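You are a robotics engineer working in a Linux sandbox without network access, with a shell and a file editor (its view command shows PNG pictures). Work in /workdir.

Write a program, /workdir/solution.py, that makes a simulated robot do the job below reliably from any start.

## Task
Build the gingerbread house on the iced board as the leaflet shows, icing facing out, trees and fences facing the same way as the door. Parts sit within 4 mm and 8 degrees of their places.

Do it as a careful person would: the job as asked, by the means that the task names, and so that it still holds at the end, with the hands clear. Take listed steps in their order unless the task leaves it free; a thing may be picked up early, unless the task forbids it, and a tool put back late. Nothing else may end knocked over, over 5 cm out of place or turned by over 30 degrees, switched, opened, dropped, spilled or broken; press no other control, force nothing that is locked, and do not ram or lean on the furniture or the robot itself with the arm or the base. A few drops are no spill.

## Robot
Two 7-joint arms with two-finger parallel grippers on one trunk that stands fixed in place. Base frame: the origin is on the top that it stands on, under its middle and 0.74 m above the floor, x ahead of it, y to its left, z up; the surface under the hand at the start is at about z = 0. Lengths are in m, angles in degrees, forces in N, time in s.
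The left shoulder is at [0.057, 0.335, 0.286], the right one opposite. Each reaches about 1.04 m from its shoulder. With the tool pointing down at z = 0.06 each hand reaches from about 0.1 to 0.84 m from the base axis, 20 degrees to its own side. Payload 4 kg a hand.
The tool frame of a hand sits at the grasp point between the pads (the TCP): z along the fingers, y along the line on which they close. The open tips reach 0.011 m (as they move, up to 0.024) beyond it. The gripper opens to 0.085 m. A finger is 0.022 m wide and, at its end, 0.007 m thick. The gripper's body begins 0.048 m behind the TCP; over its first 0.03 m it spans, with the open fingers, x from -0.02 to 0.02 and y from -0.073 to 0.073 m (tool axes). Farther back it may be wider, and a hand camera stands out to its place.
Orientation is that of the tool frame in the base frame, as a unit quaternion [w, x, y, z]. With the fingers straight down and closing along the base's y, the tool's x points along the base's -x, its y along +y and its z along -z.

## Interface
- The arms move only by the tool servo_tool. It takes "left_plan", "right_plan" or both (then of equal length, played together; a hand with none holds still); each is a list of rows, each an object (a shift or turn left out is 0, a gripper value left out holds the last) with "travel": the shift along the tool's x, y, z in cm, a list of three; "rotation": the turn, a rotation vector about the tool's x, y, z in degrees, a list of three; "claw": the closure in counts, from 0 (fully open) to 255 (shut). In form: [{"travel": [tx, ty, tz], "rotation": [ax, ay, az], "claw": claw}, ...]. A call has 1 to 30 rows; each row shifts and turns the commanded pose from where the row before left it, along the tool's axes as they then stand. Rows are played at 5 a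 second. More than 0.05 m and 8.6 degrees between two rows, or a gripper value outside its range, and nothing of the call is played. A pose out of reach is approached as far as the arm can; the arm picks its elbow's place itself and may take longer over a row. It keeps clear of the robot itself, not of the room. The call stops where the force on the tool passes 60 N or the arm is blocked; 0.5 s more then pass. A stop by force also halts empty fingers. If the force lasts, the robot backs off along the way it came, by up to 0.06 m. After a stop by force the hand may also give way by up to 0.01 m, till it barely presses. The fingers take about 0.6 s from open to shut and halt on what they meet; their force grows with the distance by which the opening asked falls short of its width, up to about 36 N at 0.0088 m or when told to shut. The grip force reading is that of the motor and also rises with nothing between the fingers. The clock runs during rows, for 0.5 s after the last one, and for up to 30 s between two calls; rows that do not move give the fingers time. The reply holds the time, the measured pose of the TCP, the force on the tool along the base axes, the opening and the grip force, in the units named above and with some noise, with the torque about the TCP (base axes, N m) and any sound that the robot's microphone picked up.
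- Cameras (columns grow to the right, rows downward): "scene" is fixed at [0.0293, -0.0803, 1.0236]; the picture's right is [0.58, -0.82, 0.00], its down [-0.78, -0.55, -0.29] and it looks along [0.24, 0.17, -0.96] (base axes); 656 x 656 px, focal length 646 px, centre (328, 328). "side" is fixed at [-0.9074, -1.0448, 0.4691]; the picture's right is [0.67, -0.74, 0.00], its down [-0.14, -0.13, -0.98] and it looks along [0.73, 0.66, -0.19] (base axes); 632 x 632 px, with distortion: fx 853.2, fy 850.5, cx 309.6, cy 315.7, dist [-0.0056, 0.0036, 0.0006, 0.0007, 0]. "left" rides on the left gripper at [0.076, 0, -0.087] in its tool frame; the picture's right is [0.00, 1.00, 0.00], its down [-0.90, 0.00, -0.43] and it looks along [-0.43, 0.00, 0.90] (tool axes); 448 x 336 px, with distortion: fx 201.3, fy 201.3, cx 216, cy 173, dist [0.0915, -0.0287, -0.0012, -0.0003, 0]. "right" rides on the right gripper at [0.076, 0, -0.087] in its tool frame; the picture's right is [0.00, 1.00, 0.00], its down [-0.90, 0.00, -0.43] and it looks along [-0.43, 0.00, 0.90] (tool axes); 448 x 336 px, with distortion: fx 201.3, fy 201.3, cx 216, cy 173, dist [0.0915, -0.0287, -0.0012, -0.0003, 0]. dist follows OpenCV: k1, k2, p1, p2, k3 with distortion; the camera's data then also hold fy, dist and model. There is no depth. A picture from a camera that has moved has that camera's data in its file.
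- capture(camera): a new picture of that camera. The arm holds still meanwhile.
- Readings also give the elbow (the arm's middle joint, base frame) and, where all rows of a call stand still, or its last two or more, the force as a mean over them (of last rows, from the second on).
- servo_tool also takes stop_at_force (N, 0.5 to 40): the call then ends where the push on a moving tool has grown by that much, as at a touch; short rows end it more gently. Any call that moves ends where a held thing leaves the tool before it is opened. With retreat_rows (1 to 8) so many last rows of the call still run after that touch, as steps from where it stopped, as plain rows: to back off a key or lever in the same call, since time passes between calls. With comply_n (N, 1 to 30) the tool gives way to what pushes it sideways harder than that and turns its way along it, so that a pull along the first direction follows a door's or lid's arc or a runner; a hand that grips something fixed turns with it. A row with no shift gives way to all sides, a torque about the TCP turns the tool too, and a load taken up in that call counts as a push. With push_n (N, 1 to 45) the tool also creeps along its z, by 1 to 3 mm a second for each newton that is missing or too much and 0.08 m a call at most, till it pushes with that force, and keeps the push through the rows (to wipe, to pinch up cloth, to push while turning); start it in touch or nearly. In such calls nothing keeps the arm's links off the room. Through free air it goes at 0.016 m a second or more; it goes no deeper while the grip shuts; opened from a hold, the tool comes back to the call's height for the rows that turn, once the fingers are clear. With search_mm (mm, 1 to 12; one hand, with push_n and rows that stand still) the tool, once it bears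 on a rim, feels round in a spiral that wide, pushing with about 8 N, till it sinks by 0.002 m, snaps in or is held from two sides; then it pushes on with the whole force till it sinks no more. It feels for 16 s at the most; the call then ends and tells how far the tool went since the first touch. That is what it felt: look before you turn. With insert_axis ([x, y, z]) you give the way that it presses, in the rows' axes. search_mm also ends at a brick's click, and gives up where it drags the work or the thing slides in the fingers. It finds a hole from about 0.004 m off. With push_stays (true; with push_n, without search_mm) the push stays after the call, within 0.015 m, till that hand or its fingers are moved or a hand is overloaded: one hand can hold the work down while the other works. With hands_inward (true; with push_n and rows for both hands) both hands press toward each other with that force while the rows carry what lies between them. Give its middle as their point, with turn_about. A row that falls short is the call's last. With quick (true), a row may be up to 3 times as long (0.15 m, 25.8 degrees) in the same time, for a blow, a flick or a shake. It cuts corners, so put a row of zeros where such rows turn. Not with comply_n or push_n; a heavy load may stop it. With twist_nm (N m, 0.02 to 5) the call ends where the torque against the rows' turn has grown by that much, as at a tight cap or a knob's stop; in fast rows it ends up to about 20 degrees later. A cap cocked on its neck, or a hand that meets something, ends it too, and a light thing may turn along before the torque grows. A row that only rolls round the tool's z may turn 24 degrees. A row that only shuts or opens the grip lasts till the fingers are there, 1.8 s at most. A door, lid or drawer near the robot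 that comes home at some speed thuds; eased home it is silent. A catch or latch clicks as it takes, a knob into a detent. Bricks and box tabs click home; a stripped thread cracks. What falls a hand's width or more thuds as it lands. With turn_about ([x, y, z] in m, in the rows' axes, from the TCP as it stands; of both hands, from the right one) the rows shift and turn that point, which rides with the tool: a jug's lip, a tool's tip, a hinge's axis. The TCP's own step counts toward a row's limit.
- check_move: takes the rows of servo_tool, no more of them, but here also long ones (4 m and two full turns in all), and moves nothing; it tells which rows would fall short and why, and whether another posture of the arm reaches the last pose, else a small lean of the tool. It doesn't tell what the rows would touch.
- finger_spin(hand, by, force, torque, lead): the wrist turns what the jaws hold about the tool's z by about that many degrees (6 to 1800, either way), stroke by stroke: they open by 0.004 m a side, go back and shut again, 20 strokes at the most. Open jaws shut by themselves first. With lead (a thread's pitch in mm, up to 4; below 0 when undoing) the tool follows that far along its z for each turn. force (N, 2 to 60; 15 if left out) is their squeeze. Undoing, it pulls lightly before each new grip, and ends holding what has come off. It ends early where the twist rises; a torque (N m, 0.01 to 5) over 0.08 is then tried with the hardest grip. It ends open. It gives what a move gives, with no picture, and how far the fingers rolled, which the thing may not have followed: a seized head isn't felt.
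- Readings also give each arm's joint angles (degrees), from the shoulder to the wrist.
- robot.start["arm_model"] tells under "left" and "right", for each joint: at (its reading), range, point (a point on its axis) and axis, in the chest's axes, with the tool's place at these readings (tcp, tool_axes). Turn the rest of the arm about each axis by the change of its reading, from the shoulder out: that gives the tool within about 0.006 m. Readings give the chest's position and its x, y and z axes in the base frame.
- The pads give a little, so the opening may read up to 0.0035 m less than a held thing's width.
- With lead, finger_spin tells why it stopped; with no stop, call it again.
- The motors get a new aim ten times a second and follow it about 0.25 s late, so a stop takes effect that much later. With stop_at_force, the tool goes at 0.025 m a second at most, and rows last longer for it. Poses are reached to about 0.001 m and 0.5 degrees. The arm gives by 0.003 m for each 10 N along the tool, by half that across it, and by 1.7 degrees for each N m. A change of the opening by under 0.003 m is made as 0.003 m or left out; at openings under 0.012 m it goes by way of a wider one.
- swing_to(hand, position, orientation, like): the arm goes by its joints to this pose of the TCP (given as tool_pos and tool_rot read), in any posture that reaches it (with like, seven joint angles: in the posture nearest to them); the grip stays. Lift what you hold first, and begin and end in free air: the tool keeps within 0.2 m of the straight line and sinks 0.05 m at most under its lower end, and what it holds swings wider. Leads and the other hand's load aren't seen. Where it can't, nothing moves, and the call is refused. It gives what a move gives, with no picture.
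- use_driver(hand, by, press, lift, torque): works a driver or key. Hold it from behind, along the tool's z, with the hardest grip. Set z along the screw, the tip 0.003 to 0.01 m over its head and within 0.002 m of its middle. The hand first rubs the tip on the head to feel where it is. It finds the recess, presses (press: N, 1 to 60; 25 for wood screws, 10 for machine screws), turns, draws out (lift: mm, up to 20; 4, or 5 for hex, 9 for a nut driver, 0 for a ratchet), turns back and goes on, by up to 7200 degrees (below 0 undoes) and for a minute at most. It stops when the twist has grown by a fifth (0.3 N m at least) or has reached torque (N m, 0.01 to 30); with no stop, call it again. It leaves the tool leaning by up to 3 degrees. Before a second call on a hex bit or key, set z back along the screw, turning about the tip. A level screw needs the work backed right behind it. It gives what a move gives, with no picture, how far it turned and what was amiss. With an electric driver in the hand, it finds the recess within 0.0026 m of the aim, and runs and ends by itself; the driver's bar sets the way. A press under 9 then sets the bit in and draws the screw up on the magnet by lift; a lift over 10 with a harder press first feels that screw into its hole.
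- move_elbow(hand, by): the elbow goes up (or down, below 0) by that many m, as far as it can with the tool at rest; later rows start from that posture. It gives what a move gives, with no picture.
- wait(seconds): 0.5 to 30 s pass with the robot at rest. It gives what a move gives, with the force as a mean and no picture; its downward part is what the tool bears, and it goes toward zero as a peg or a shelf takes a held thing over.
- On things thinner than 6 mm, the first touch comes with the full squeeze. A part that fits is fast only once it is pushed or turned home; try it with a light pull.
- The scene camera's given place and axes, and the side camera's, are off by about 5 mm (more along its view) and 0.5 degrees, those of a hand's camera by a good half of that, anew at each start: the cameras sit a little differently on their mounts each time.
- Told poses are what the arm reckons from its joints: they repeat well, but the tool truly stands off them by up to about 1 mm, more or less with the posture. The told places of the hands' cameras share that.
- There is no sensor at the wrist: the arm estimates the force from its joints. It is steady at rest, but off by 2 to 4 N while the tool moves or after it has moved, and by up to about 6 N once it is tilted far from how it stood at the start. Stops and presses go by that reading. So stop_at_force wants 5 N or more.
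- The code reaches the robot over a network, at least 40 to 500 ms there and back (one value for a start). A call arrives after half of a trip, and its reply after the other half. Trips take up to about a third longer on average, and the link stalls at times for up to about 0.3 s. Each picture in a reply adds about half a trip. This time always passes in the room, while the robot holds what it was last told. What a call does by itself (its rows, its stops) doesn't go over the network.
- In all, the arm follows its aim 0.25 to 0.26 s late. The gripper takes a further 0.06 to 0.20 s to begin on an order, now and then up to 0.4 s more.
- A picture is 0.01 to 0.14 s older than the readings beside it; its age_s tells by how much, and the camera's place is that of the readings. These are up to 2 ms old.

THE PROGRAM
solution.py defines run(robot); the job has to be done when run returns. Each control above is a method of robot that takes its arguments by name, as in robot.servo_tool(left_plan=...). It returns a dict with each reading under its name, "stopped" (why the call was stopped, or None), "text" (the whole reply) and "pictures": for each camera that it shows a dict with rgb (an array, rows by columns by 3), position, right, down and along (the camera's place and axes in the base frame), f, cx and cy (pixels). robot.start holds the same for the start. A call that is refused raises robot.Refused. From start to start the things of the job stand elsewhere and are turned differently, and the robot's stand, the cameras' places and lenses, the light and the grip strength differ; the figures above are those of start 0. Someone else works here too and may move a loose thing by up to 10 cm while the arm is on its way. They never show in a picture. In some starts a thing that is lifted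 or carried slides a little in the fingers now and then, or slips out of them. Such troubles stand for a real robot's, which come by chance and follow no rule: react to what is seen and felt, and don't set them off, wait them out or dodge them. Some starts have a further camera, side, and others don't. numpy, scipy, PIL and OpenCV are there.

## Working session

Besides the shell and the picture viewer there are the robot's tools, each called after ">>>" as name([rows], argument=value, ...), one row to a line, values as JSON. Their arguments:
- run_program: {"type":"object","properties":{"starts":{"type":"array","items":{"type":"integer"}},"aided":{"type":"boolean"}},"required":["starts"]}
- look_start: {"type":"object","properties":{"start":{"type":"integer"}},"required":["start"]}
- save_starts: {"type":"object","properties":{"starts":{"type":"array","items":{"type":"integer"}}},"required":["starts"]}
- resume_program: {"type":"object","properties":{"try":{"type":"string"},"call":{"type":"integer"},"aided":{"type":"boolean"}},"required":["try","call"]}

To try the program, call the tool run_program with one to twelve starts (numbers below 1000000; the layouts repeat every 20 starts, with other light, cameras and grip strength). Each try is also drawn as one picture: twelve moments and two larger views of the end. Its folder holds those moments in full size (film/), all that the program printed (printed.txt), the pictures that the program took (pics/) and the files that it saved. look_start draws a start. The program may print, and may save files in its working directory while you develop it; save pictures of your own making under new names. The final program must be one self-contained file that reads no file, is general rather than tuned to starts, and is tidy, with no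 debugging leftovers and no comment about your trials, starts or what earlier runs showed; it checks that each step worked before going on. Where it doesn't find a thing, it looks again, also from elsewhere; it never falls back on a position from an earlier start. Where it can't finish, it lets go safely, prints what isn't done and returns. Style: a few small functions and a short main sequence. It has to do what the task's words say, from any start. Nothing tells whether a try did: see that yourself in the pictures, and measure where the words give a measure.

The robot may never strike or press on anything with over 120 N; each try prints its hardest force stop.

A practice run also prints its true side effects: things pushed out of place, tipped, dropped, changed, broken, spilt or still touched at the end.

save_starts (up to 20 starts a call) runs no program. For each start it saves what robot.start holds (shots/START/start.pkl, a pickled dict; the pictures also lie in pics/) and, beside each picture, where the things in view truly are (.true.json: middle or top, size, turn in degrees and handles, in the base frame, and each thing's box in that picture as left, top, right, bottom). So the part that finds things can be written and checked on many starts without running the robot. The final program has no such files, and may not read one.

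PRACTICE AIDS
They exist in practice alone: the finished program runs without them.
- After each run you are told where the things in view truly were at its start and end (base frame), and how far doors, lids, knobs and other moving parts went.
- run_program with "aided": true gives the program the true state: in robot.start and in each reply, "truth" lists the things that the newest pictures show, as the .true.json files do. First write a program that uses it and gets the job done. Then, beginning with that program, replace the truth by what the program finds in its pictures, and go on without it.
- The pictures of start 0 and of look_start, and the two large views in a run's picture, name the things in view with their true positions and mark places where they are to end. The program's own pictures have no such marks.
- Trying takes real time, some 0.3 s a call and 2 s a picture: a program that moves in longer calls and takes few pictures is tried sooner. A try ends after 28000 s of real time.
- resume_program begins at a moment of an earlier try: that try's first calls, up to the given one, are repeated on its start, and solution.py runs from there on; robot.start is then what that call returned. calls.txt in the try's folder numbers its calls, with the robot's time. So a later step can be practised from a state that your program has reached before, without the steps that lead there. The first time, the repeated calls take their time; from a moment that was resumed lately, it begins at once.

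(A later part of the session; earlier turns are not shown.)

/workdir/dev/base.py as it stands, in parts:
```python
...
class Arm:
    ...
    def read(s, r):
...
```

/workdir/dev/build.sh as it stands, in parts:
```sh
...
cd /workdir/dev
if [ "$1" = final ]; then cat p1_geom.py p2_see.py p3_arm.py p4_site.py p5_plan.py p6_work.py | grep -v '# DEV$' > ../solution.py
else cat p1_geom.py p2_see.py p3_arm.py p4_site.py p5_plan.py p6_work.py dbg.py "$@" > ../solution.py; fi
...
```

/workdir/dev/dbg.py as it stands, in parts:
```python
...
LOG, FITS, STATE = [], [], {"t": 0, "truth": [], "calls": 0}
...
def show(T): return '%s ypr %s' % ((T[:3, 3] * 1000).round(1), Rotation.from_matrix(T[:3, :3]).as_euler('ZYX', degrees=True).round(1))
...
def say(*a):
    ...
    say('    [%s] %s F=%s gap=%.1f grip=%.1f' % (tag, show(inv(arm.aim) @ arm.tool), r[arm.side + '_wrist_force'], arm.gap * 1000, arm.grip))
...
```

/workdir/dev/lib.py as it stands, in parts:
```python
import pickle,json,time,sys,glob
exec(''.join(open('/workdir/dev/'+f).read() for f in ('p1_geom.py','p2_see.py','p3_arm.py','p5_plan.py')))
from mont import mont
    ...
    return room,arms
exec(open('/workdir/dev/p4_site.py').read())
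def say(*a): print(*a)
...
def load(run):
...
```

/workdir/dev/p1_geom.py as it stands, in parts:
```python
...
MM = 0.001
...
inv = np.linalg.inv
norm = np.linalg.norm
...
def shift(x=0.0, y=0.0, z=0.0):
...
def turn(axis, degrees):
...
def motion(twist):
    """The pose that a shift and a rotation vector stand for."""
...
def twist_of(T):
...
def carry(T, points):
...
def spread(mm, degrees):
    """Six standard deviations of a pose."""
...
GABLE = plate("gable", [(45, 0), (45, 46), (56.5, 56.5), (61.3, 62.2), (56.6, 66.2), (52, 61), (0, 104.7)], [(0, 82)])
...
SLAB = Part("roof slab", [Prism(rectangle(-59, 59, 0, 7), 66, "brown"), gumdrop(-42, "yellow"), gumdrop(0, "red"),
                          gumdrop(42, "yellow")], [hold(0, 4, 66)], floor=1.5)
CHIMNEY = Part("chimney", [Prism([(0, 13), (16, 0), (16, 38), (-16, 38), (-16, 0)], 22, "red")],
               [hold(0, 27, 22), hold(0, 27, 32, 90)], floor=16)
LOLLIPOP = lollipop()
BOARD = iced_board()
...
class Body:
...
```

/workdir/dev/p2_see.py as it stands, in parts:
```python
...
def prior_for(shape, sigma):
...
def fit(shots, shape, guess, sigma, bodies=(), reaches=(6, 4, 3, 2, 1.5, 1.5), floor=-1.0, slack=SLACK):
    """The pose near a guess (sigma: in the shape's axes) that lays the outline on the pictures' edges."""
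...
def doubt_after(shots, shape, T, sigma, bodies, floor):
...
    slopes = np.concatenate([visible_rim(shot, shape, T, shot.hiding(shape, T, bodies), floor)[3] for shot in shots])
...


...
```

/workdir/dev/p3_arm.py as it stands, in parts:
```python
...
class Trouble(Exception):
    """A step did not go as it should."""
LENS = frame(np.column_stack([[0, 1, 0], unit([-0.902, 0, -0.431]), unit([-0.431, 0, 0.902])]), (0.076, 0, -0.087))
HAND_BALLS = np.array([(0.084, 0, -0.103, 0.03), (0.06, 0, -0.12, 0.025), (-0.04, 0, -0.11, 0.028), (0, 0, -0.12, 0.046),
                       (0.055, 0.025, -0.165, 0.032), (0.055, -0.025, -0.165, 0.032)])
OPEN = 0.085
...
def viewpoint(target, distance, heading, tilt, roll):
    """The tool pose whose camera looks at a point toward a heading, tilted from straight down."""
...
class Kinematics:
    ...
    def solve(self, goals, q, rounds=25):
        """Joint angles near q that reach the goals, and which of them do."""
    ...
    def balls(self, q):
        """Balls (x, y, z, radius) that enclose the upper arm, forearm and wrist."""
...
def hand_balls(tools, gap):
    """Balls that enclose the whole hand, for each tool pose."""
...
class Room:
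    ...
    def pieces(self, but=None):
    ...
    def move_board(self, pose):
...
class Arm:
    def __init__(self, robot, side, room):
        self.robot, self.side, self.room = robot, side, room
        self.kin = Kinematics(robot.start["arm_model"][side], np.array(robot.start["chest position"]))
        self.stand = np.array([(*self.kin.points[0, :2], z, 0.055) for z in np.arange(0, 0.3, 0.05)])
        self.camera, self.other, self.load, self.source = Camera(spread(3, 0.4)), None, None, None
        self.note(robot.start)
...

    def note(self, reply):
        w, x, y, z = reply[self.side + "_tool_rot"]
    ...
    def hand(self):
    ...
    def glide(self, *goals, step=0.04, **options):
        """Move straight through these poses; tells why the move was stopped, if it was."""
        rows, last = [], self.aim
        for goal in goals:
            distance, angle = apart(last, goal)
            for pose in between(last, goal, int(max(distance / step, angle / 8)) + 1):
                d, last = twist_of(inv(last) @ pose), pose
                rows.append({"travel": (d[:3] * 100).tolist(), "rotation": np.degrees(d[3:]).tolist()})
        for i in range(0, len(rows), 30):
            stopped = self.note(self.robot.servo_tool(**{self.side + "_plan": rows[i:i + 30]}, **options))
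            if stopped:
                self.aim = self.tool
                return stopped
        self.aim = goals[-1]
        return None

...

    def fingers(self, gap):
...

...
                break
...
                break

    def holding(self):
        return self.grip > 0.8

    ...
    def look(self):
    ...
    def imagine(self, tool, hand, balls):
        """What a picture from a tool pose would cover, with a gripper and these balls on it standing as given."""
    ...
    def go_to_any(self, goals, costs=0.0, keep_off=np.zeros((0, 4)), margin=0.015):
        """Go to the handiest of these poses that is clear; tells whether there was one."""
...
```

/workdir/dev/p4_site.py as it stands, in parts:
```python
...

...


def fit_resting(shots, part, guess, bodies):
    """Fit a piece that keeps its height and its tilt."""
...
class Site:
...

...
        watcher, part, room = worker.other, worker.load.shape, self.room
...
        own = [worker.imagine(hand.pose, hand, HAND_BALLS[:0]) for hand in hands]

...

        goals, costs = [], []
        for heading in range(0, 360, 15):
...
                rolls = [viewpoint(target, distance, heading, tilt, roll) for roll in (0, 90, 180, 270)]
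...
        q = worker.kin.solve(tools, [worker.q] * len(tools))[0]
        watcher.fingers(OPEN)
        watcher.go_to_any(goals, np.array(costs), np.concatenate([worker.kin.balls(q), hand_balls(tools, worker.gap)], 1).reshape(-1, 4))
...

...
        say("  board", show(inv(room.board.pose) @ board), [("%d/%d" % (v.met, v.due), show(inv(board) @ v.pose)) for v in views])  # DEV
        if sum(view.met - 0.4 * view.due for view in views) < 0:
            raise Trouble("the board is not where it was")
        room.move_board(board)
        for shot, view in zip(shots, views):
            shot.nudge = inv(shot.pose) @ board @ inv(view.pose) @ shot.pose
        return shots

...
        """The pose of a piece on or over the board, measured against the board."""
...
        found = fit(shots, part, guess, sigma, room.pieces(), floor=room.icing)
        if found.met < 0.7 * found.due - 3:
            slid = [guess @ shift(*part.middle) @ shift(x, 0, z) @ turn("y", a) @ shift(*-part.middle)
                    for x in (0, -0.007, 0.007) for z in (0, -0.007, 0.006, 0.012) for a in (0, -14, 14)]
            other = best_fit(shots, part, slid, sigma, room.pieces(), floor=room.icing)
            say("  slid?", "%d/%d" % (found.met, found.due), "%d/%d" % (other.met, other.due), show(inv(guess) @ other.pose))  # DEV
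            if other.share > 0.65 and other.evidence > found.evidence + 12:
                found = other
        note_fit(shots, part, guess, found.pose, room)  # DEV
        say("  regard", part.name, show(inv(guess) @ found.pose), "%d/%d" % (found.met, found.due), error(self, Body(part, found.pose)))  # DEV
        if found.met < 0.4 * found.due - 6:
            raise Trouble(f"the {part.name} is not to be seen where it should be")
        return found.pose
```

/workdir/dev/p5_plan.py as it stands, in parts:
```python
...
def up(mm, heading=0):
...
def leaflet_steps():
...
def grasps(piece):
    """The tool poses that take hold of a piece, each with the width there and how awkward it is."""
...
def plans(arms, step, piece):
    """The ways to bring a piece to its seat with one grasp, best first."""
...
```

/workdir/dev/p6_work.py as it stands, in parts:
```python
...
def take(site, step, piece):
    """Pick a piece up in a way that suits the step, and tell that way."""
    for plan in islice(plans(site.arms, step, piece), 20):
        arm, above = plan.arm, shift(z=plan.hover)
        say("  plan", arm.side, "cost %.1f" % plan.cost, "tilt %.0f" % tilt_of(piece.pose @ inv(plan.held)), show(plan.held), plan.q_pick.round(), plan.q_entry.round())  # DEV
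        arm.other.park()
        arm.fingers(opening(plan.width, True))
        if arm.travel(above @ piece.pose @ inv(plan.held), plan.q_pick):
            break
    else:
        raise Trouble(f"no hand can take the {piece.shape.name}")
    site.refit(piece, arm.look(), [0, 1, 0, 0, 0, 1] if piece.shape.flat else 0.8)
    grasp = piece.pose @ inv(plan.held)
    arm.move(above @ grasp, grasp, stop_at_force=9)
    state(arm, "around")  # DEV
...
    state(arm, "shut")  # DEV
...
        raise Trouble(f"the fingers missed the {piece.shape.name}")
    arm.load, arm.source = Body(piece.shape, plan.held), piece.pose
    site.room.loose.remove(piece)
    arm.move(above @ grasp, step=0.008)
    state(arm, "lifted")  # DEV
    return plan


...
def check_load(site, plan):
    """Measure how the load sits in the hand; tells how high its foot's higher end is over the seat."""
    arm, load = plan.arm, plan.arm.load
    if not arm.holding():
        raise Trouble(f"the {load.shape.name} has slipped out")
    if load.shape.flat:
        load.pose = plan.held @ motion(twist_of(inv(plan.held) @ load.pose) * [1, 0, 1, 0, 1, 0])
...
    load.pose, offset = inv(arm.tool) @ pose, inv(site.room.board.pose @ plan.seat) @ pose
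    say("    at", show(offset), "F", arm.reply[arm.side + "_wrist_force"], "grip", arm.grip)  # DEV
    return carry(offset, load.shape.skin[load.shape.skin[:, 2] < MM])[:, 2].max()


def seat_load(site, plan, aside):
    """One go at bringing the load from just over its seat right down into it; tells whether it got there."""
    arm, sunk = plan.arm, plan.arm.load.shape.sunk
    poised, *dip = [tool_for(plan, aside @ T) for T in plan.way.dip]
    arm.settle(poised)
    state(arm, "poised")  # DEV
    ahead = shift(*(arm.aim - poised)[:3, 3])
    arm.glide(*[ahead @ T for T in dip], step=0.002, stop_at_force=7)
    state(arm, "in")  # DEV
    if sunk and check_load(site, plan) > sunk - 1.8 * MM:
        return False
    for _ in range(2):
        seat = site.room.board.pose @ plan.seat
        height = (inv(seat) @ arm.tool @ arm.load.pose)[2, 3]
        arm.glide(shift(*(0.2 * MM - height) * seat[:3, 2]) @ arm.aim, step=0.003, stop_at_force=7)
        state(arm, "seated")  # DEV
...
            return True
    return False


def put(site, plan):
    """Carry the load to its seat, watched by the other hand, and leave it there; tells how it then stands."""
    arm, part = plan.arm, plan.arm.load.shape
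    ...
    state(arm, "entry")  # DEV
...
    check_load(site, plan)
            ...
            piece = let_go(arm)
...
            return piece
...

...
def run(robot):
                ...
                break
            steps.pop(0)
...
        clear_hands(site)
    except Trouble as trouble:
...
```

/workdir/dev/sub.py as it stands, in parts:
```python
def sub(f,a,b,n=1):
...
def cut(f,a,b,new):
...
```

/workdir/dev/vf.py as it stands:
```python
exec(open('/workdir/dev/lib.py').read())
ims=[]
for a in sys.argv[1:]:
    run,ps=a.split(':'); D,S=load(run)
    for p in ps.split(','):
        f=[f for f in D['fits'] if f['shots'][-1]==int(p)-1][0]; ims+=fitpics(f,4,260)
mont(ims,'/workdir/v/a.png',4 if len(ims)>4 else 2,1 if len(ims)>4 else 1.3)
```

```bash
cd /workdir/dev; python - <<'EOF'
from sub import *
cut('p3_arm.py','    def pinch(','    def holding(','''    def pinch(self, width, firm):
        """Close on a brittle thing, anew and a little further each time, till the grip is about this firm (N)."""
        self.fingers(width)
        for under, enough in ((0.67 * MM, firm), (1.0 * MM, firm / 2), (1.33 * MM, 0)):
            if self.holding() and self.gap > width - under + 1.25 * MM:
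                break
            self.fingers(width + 5 * MM)
            self.fingers(width - under)
            say("    pinch", under, self.gap, self.grip)  # DEV
            if self.grip > enough:
                break

''')
sub('p6_work.py',"arm.pinch(plan.width - (1.33 if piece.shape.flat else 0.67) * MM)","arm.pinch(plan.width, 3.5 if piece.shape.flat else 2.2)")
sub('p6_work.py',"if not arm.holding() or abs(arm.gap - plan.width) > 3.5 * MM:","if not arm.holding() or abs(arm.gap - plan.width) > 1.5 * MM:")
sub('p6_work.py',"islice(plans(site.arms, step, piece), 6)","islice(plans(site.arms, step, piece), 20)")
sub('p6_work.py',"        if check_load(site, plan) < 2.2 * MM:","        if not sunk or check_load(site, plan) < 2.2 * MM:")
sub('p6_work.py','''    if load.shape.flat:
        load.pose = plan.held @ motion(twist_of(inv(plan.held) @ load.pose) * [1, 0, 1, 0, 1, 0])
    pose = site.regard(load.shape, arm.tool @ load.pose)''','''    if load.shape.flat:
        load.pose = plan.held @ motion(twist_of(inv(plan.held) @ load.pose) * [1, 0, 1, 0, 1, 0])
    pose = site.regard(arm, Body(load.shape, arm.tool @ load.pose), play_in_hand(load))''')
sub('p6_work.py',"piece.pose = site.regard(part, piece.pose, spread(2, 3))","piece.pose = site.regard(arm, piece, spread(2, 3))")
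sub('p5_plan.py',"up(100.7)","up(103)")
f='p4_site.py'
sub(f,'''IN_HAND = spread([3, 1.5, 3], [1, 6, 1])
''','''

def play_in_hand(load):
    """How far a load may be from where it is thought to be: it slides and pivots between the pads, but hardly else."""
    across = abs(load.pose[1, :3]) > 0.9
    if load.shape is LOLLIPOP:
        return spread(np.where(across, 0.6, 3), 6)
    return spread(np.where(across, 0.6, 3), np.where(across, 6, 0.1 if load.shape.flat else 0.5))
''')
cut(f,'    def look_at_board(','        found = fit(shots, part, guess, sigma','''    def look_at_board(self, worker, bodies):
        """Pictures by both hands, trued up against the board, whose place is taken as the worker sees it."""
        room, shots = self.room, [worker.look(), worker.other.look()]
        level, free = spread([4, 4, 0.2], [0.03, 0.03, 2]), spread(2, 0.25)
        board = fit(shots, BOARD, room.board.pose, level, bodies, slack=spread(1, 0.2)).pose
        board = fit(shots[:1], BOARD, board, level / 2, bodies, (4, 2, 1.5)).pose
        views = [fit([shot], BOARD, board, free, bodies, slack=np.zeros(6)) for shot in shots]
        say("  board", show(inv(room.board.pose) @ board), [("%d/%d" % (v.met, v.due), show(inv(board) @ v.pose)) for v in views])  # DEV
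        if sum(view.met - 0.4 * view.due for view in views) < 0:
            raise Trouble("the board is not where it was")
        room.move_board(board)
        for shot, view in zip(shots, views):
            shot.nudge = inv(shot.pose) @ board @ inv(view.pose) @ shot.pose
        return shots

    def regard(self, worker, piece, sigma):
        """The pose of a piece on or over the board, measured against the board."""
        room, part, guess = self.room, piece.shape, piece.pose
        shots = self.look_at_board(worker, room.pieces() + [piece])
''')
cut(f,'    def watch(','    def look_at_board(','''    def watch(self, worker, poised, seated):
        """Bring the other hand to where it best sees the worker's load: its place when poised, its height when seated."""
        watcher, part, room = worker.other, worker.load.shape, self.room
        tools, target = np.array([poised, seated]) @ inv(worker.load.pose), carry(poised, part.middle * [1, 1, 0.5])
        hands, play = [Body(worker.hand().shape, tool) for tool in tools], play_in_hand(worker.load)
        own = [worker.imagine(hand.pose, hand, HAND_BALLS[:0]) for hand in hands]

        def doubt(tool):
            views = [[shot, watcher.imagine(tool, hand, HAND_BALLS)] for shot, hand in zip(own, hands)]
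            first, last = [doubt_after(shots, part, T, play, room.pieces(), room.icing) for shots, T in zip(views, (poised, seated))]
            return (norm(first * [1, 1, 1, 0.03, 0.03, 0]) + norm(last * [0, 0, 1, 0, 0.015, 0])) / MM

        goals, costs = [], []
        for heading in range(0, 360, 15):
            for distance, tilt in ((0.21, 62), (0.22, 50), (0.26, 62), (0.26, 45), (0.32, 58)):
                rolls = [viewpoint(target, distance, heading, tilt, roll) for roll in (0, 90, 180, 270)]
                goals, costs = goals + rolls, costs + [5 * doubt(rolls[0])] * len(rolls)
        q = worker.kin.solve(tools, [worker.q] * len(tools))[0]
        watcher.fingers(OPEN)
        watcher.go_to_any(goals, np.array(costs), np.concatenate([worker.kin.balls(q), hand_balls(tools, worker.gap)], 1).reshape(-1, 4))
        say("  watch doubt %.2f best %.2f" % (doubt(watcher.tool), min(costs) / 5), (watcher.tool @ LENS)[:3, 3] - target)  # DEV

''')
sub('p2_see.py','''    """How uncertain (mm) the foot of a shape would remain after a fit to pictures from these places."""''','''    """The six standard deviations that a shape's pose would have after a fit to pictures from these places."""''')
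sub('p2_see.py','''    variance = np.diag(inv(prior_for(shape, sigma) + slopes.T @ slopes))
    return np.sqrt(variance @ [1, 1, 1, 0, 0.03 ** 2, 0]) / MM''','''    return np.sqrt(np.diag(inv(prior_for(shape, sigma) + slopes.T @ slopes)))''')
sub('p6_work.py',"site.watch(arm, [site.room.board.pose @ plan.seat @ T for T in (plan.way.approach[-1], np.eye(4))])","site.watch(arm, *[site.room.board.pose @ plan.seat @ T for T in (plan.way.approach[-1], np.eye(4))])")
sub('p6_work.py','''            steps.pop(0)
''','''            steps.pop(0)
            say("  TRUE", audit(site))  # DEV
''')
sub('p3_arm.py','''    def fingers(self, gap):
        self.note(self.robot.servo_tool(**{self.side + "_plan": [{"claw": round(255 * (1 - gap / OPEN))}]}))
''','''    def fingers(self, gap):
        claw = round(255 * (1 - gap / OPEN))
        if claw != self.claw:
            self.claw = claw
            self.note(self.robot.servo_tool(**{self.side + "_plan": [{"claw": claw}]}))
''')
sub('p3_arm.py',"self.aim = self.tool\n\n    def note","self.aim, self.claw = self.tool, 0\n\n    def note")
open('dbg.py','a').write('''def audit(site):
    ts = STATE["truth"]; b = [t for t in ts if t["name"] == "iced board"]
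    if not b: return ''
    B = shift(*b[0]["centre"][:2], 0.018) @ turn("z", b[0]["yaw"]); out = []
    for step in leaflet_steps()[:len(site.room.built)]:
        c = carry(B @ step.seat, step.part.middle)
        t = min([t for t in ts if step.part.name.split()[-1] in t["name"]], key=lambda t: norm(c - t["centre"]))
        out.append('%s%s/%s' % (step.part.name[:2], ((t["centre"] - c) * 1000).round().astype(int), t["tilt"]))
    return ' '.join(out)
''')
EOF
./build.sh; python - <<'EOF'
exec(open('/workdir/dev/lib.py').read())
for p in (GABLE,SLAB,CHIMNEY,LOLLIPOP):
    b=Body(p,p.rest)
    for G,w,_ in list(grasps(b))[::11]: print(p.name,w,play_in_hand(Body(p,inv(G)@b.pose))*[1e3,1e3,1e3,57.3,57.3,57.3])
EOF
```

```text
1611 ../solution.py
gable 0.007 [3.  0.6 3.  0.1 6.  0.1]
gable 0.007 [3.  0.6 3.  0.1 6.  0.1]
roof slab 0.066 [3.  0.6 3.  0.5 6.  0.5]
roof slab 0.066 [3.  0.6 3.  0.5 6.  0.5]
chimney 0.022 [3.  0.6 3.  0.5 6.  0.5]
chimney 0.022 [3.  0.6 3.  0.5 6.  0.5]
chimney 0.032 [0.6 3.  3.  6.  0.5 0.5]
lollipop 0.022 [3.  0.6 3.  6.  6.  6. ]
lollipop 0.022 [3.  0.6 3.  6.  6.  6. ]
lollipop 0.022 [3.  0.6 3.  6.  6.  6. ]
lollipop 0.068 [3.  3.  0.6 6.  6.  6. ]
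lollipop 0.068 [3.  3.  0.6 6.  6.  6. ]
```

>>> run_program(starts=[0,5,6], aided=true)

```text
start 0: the program ran to its end; ended at 933 s after 558 calls; force stops 0; side effects: none; picture: runs/017_start0/film.png
truly, at the start (base frame, m): iced board middle [0.346, 0.009, 0.009], turned -93.0 degrees; door gable middle [0.467, 0.25, 0.059], turned -86.0 degrees; window gable middle [0.458, 0.39, 0.059], turned -86.0 degrees; gingerbread wall middle [0.399, 0.386, 0.038], turned -86.0 degrees; biscuit tree middle [0.42, -0.17, 0.041], turned -115.0 degrees; biscuit fence middle [0.353, -0.169, 0.025], turned -115.0 degrees; gingerbread wall middle [0.407, 0.246, 0.038], turned -86.0 degrees; biscuit tree middle [0.387, -0.238, 0.041], turned -115.0 degrees; biscuit fence middle [0.311, -0.26, 0.025], turned -115.0 degrees; red lollipop middle [0.184, -0.1, 0.008], turned 176.0 degrees; roof slab middle [0.218, 0.361, 0.012], turned -126.0 degrees; roof slab middle [0.193, 0.206, 0.012], turned -164.0 degrees; biscuit chimney middle [0.487, -0.165, 0.019], turned -147.0 degrees; gingerbread leaflet middle [0.629, 0.02, 0.133], turned -90.0 degrees; biscuit rack middle [0.433, 0.318, 0.009], turned -86.0 degrees; biscuit rack middle [0.359, -0.227, 0.009], turned -115.0 degrees
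truly, at the end (base frame, m): iced board middle [0.346, 0.009, 0.009], turned -92.0 degrees; door gable middle [0.337, 0.01, 0.059], turned -92.0 degrees; window gable middle [0.427, 0.005, 0.059], turned 87.0 degrees; gingerbread wall middle [0.38, -0.034, 0.038], turned -2.0 degrees; biscuit tree middle [0.297, 0.077, 0.041], turned -92.0 degrees; biscuit fence middle [0.255, 0.065, 0.025], turned -93.0 degrees; gingerbread wall middle [0.384, 0.049, 0.038], turned 178.0 degrees; biscuit tree middle [0.291, -0.054, 0.041], turned -92.0 degrees; biscuit fence middle [0.25, -0.039, 0.025], turned -93.0 degrees; red lollipop middle [0.293, -0.015, 0.04], turned 58.0 degrees; roof slab middle [0.38, -0.027, 0.098], turned -93.0 degrees; roof slab middle [0.383, 0.042, 0.098], turned 87.0 degrees; biscuit chimney middle [0.381, 0.007, 0.128], turned -93.0 degrees; piston rod middle [0.275, -0.49, 0.05], turned -90.0 degrees; white piston middle [0.275, -0.73, 0.014], turned -90.0 degrees; press foot middle [0.365, -0.62, 0.013], turned -90.0 degrees
LIKE left [-51.5   2.7  12.1 113.1  -0.8  64.5  18.7] [-63.   3.  -0. 113.   0.  64.  18.]
 933 #558 p150 cpu 131
The house is built.

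start 5: the program ran to its end; ended at 908 s after 499 calls; force stops 0; side effects: gin lolly is still touched; picture: runs/017_start5/film.png
truly, at the start (base frame, m): iced board middle [0.365, -0.03, 0.009], turned -90.0 degrees; door gable middle [0.462, 0.175, 0.059], turned -92.0 degrees; window gable middle [0.467, 0.315, 0.059], turned -92.0 degrees; gingerbread wall middle [0.407, 0.317, 0.038], turned -92.0 degrees; biscuit tree middle [0.34, -0.177, 0.041], turned -59.0 degrees; biscuit fence middle [0.303, -0.232, 0.025], turned -59.0 degrees; gingerbread wall middle [0.402, 0.177, 0.038], turned -92.0 degrees; biscuit tree middle [0.379, -0.242, 0.041], turned -59.0 degrees; biscuit fence middle [0.355, -0.318, 0.025], turned -59.0 degrees; red lollipop middle [0.488, -0.24, 0.008], turned -14.0 degrees; roof slab middle [0.142, 0.198, 0.012], turned 145.0 degrees; roof slab middle [0.284, 0.14, 0.012], turned -91.0 degrees; biscuit chimney middle [0.196, -0.148, 0.019], turned -137.0 degrees; biscuit rack middle [0.435, 0.246, 0.009], turned -92.0 degrees; gingerbread leaflet middle [0.629, -0.03, 0.133], turned -90.0 degrees; biscuit rack middle [0.354, -0.26, 0.009], turned -59.0 degrees
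truly, at the end (base frame, m): iced board middle [0.365, -0.03, 0.009], turned -90.0 degrees; door gable middle [0.355, -0.029, 0.059], turned -90.0 degrees; window gable middle [0.445, -0.03, 0.059], turned 90.0 degrees; gingerbread wall middle [0.401, -0.072, 0.038], turned 0.0 degrees; biscuit tree middle [0.313, 0.036, 0.041], turned -90.0 degrees; biscuit fence middle [0.303, -0.232, 0.025], turned -59.0 degrees; gingerbread wall middle [0.4, 0.011, 0.038], turned -180.0 degrees; biscuit tree middle [0.313, -0.096, 0.041], turned -90.0 degrees; biscuit fence middle [0.355, -0.318, 0.025], turned -59.0 degrees; red lollipop middle [0.316, -0.058, 0.052], turned 55.0 degrees; roof slab middle [0.401, -0.064, 0.098], turned -90.0 degrees; roof slab middle [0.4, 0.005, 0.098], turned -90.0 degrees; biscuit chimney middle [0.401, -0.029, 0.128], turned -90.0 degrees; biscuit rack middle [0.354, -0.26, 0.009], turned -59.0 degrees; biscuit rack middle [0.435, 0.246, 0.009], turned -92.0 degrees; gingerbread leaflet middle [0.629, -0.03, 0.133], turned -90.0 degrees
 338 #164 p50   MISSED
 346 #174 p54   MISSED
 896 #488 p130   MISSED
lollipop: the lollipop has slipped out
 908 #499 p134 TROUBLE the lollipop has slipped out
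the lollipop has slipped out
 908 #499 p134 cpu 103
Not done: lollipop, left fence, right fence

start 6: the program ran to its end; ended at 647 s after 296 calls; force stops 0; side effects: none; picture: runs/017_start6/film.png
truly, at the start (base frame, m): iced board middle [0.4, -0.019, 0.009], turned -88.0 degrees; door gable middle [0.468, 0.196, 0.059], turned -94.0 degrees; window gable middle [0.478, 0.336, 0.059], turned -94.0 degrees; gingerbread wall middle [0.418, 0.34, 0.038], turned -94.0 degrees; biscuit tree middle [0.39, -0.171, 0.041], turned -83.0 degrees; biscuit fence middle [0.334, -0.206, 0.025], turned -83.0 degrees; gingerbread wall middle [0.408, 0.2, 0.038], turned -94.0 degrees; biscuit tree middle [0.4, -0.246, 0.041], turned -83.0 degrees; biscuit fence middle [0.347, -0.305, 0.025], turned -83.0 degrees; red lollipop middle [0.515, -0.367, 0.008], turned -70.0 degrees; roof slab middle [0.208, 0.293, 0.012], turned 158.0 degrees; roof slab middle [0.275, 0.15, 0.012], turned -93.0 degrees; biscuit chimney middle [0.224, -0.209, 0.019], turned 50.0 degrees; biscuit rack middle [0.37, -0.252, 0.009], turned -83.0 degrees; gingerbread leaflet middle [0.628, 0.01, 0.133], turned -90.0 degrees; biscuit rack middle [0.443, 0.268, 0.009], turned -94.0 degrees
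truly, at the end (base frame, m): iced board middle [0.4, -0.019, 0.009], turned -88.0 degrees; door gable middle [0.39, -0.019, 0.059], turned -88.0 degrees; window gable middle [0.48, -0.017, 0.059], turned 92.0 degrees; gingerbread wall middle [0.437, -0.059, 0.038], turned 2.0 degrees; biscuit tree middle [0.39, -0.171, 0.041], turned -83.0 degrees; biscuit fence middle [0.334, -0.206, 0.025], turned -83.0 degrees; gingerbread wall middle [0.433, 0.024, 0.038], turned -178.0 degrees; biscuit tree middle [0.4, -0.246, 0.041], turned -83.0 degrees; biscuit fence middle [0.347, -0.305, 0.025], turned -83.0 degrees; red lollipop middle [0.515, -0.367, 0.008], turned -70.0 degrees; roof slab middle [0.436, -0.052, 0.098], turned 92.0 degrees; roof slab middle [0.435, 0.016, 0.098], turned -88.0 degrees; biscuit chimney middle [0.224, -0.209, 0.019], turned 50.0 degrees; biscuit rack middle [0.37, -0.252, 0.009], turned -83.0 degrees; star disc middle [0.275, -0.468, 0.033], turned -90.0 degrees; chilled dough log middle [0.415, -0.45, 0.04], turned -90.0 degrees
chimney: the chimney is not where it was
 646 #296 p83 TROUBLE the chimney is not where it was
the chimney is not where it was
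 646 #296 p83 cpu 67
Not done: chimney, left tree, right tree, lollipop, left fence, right fence
```

View /workdir/runs/017_start0/film.png

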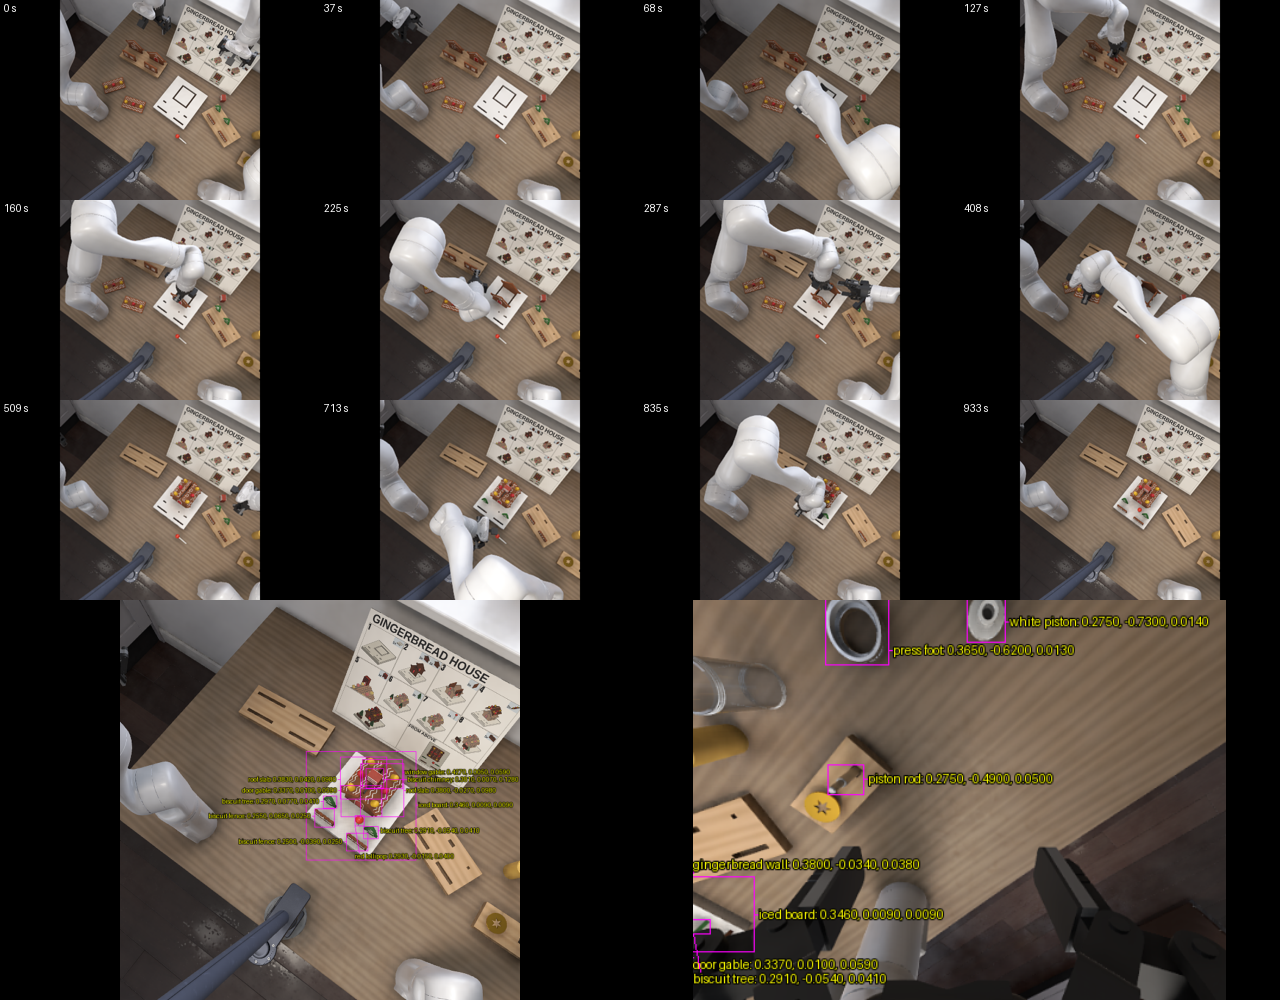

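```bash
cd /workdir/runs; cp ../solution.py ../dev/old/sol017.py; grep "PLACED" 017_start0/say.txt | cut -c1-120; grep TRUE 017_start0/say.txt | tail -1;  sed -n '/STEP lolli/,$p' 017_start5/say.txt | grep -v " board " | cut -c1-170; tail -5 017_start6/say.txt | cut -c1-200
```

```text
 154 #78 p30   PLACED door gable 1.1 mm 0.4 deg [-0.4  0.3 -1. ] ypr [ 0.1 -0.1  0.4]
 212 #119 p42   PLACED window gable 1.1 mm 0.1 deg [-0.9  0.4 -0.1] ypr [ 0.1 -0.1  0.1]
 287 #165 p54   PLACED left wall 1.1 mm 1.6 deg [-1.  -0.1 -1.1] ypr [ 0.2  1.6 -0.2]
 369 #212 p66   PLACED right wall 0.9 mm 1.2 deg [-1.4  0.4  0.5] ypr [-0.1  1.1  0.3]
 427 #251 p74   PLACED left roof slab 1.4 mm 0.6 deg [ 0.2 -1.1 -0.8] ypr [-0.4 -0.3  0.2]
 493 #294 p82   PLACED right roof slab 2.4 mm 3.5 deg [ 0.3 -0.  -2.2] ypr [-0.4 -0.2  3.5]
 554 #333 p90   PLACED chimney 0.5 mm 3.2 deg [0.7 1.  0. ] ypr [ 0.2 -0.7  3.2]
 613 #374 p102   PLACED left tree 1.3 mm 1.2 deg [ 0.   0.4 -1.1] ypr [0.6 1.  0.5]
 688 #418 p114   PLACED right tree 1.1 mm 1.1 deg [-0.8  0.3 -0.9] ypr [0.9 0.4 0.5]
 762 #461 p126   PLACED lollipop 0.6 mm 0.7 deg [-0.9 -0.3 -0.2] ypr [-0.1  0.6 -0.4]
 837 #504 p138   PLACED left fence 0.8 mm 0.7 deg [-0.8 -0.4 -0.3] ypr [ 0.2  0.2 -0.6]
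 918 #551 p150   PLACED right fence 0.9 mm 1.3 deg [-1.2 -0.4 -0.1] ypr [ 0.3  0.9 -0.8]
 918 #551 p150   TRUE ga[1 1 1]/0 ga[ 1 -1  1]/0 wa[2 0 0]/0 wa[0 0 0]/0 ro[1 1 0]/40 ro[ 0 -1  0]/40 ch[ 0 -1  0]/0 tr[1 0 0]/0 tr[-1  1  0]/0 lo[0 0 0]/0 fe[1 1 0]/0 fe[0 1 0]/0
 821 #452 p122 STEP lollipop
 834 #459 p123   refit lollipop [ 0.6 -1.2 -0.3] ypr [-0.1 -0.  -0.4] 64/64 err [-0.1  0.6 -1.2] tilt 82
 834 #459 p123   plan right cost 4.6 tilt 22 [47.3  0.  46.2] ypr [-180.  -60. -180.] [-28.  40. -30. 115.  -6.  25.  86.] [ 89.  49.   1. 113.  53.  70.  18.]
 857 #464 p124   refit lollipop [ 0.9 -0.7 -0.9] ypr [ 0.  -0.  -0.6] 64/64 err [ 0.2  1.2 -1.8] tilt 82
 860 #465 p124     [around] [ 0.6  0.1 -0.4] ypr [0.2 0.1 0.1] F=[0.3, 1.3, 0.2] gap=37.4 grip=0.1
 863 #468 p124     pinch 0.00067 0.0215 0.3
 866 #470 p124     pinch 0.001 0.0215 2.1
 866 #470 p124     [shut] [ 0.5  0.1 -0.3] ypr [0.2 0.1 0.1] F=[0.3, 1.4, 0.0] gap=21.5 grip=2.1
 867 #471 p124     [lifted] [ 0.7  0.1 -0.5] ypr [0.2 0.1 0.1] F=[-0.4, 1.5, -0.4] gap=21.5 grip=1.9
 878 #474 p124     [entry] [-0.9 -0.5 -0.1] ypr [-0.1 -0.2 -0.1] F=[0.2, -2.4, -2.8] gap=21.5 grip=1.8
 886 #476 p124   watch doubt 1.76 best 1.33 [0.06 0.22 0.12]
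 886 #478 p126   slid? 44/84 44/84 [-0.4  1.2 -0.1] ypr [0.1 0.4 0.8]
 886 #478 p126   regard lollipop [-0.4  1.2 -0.1] ypr [0.1 0.4 0.8] 44/84 err [ 1.3 -0.2 -0.6] tilt 1
 886 #478 p126     at [-0.3  0.7 40.8] ypr [0.4 0.2 0.8] F [0.2, -2.4, -2.8] grip 1.8
 889 #481 p128   slid? 33/81 26/57 [17.2  1.5  2.4] ypr [ -0.1 -14.6   2.2]
 889 #481 p128   regard lollipop [-0.3  1.3  0.9] ypr [ 0.  -0.4  1.9] 33/81 err [ 0.3  0.6 -0.4] tilt 1
 889 #481 p128     at [ 0.2  1.1 19. ] ypr [-0.2 -0.4  1.8] F [1.5, -1.4, -3.0] grip 1.9
 894 #485 p128     [poised] [-0.5 -0.4 -0.5] ypr [ 0.1 -0.2  0.1] F=[1.0, -2.1, -2.6] gap=21.5 grip=1.7
 896 #486 p128     [in] [-1.5 -0.3 -1.1] ypr [ 0.1 -0.3  0.1] F=[1.7, -1.8, 0.0] gap=21.5 grip=2.5
 896 #488 p130   slid? 27/65 27/65 [-6.7  0.9  1.5] ypr [0.3 1.7 1.3]
 896 #488 p130   regard lollipop [-6.7  0.9  1.5] ypr [0.3 1.7 1.3] 27/65 err [-4.3  3.8 -1.6] tilt 3
 896 #488 p130     at [-7.2  0.8 10.8] ypr [0.2 1.4 1.3] F [1.7, -1.8, 0.0] grip 2.5
 896 #488 p130   MISSED
 898 #491 p132   slid? 29/81 23/56 [17.5  1.9  3.2] ypr [ -0.1 -15.    2.8]
 898 #491 p132   regard lollipop [-1.5  1.7  0.9] ypr [0.2 2.  2.2] 29/81 err [-4.2  3.4 -1.9] tilt 4
 898 #491 p132     at [-1.6  0.9 19.5] ypr [-0.1  2.1  2.1] F [1.1, -1.8, -3.0] grip 1.6
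 903 #495 p132     [poised] [-0.5 -0.1 -0.2] ypr [0.1 0.3 0.1] F=[2.4, -1.3, -3.5] gap=21.5 grip=1.9
 905 #496 p132     [in] [-1.5  0.3 -0.3] ypr [0.2 0.2 0. ] F=[1.5, -1.3, -0.9] gap=21.5 grip=2.3
 905 #498 p134   slid? 21/59 27/52 [19.5  0.4  5.8] ypr [  0.3 -17.3   0.8]
 905 #498 p134   regard lollipop [-0.2  0.3  0.6] ypr [ 0.2 -1.6  0.8] 21/59 err [-4.7  4.3 -2.6] tilt 8
 905 #498 p134     at [0.5 1.4 9.8] ypr [ 0.1 -1.4  1. ] F [1.5, -1.3, -0.9] grip 2.3
 908 #499 p134     [seated] [-0.7 -0.4  0.5] ypr [0.2 0.2 0. ] F=[1.7, -2.3, -1.9] gap=20.7 grip=0.0
 908 #499 p134 TROUBLE the lollipop has slipped out
 908 #499 p134 cpu 103
 627 #290 p82   TRUE ga[0 0 1]/0 ga[ 0 -1  1]/0 wa[-1  0  0]/0 wa[1 0 0]/0 ro[1 0 0]/40 ro[ 0 -1  0]/40
 627 #290 p82 STEP chimney
 646 #296 p83   refit chimney [-0.6 -0.6 -0. ] ypr [-0.8  0.   0. ] 34/77 err [-1.3  0.7  0.4] tilt 0
 646 #296 p83 TROUBLE the chimney is not where it was
 646 #296 p83 cpu 67
```

```bash
cd /workdir/dev; python vr.py CHIMNEY 017_start6:83 017_start5:87,88; cp ../v/a.png ../v/b.png; python vf.py 017_start5:126,128,130 017_start0:120
```

```text
017_start6 83 [-0.65 -0.6  -0.02] ypr [-0.83  0.    0.  ] 0.44155844155844154
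017_start5 87 [-0.  0.  0.] ypr [-0.  0. -0.] 0.0
017_start5 88 [ 2.03 -0.87 -0.04] ypr [-1.44 -0.    0.01] 0.7894736842105263
```

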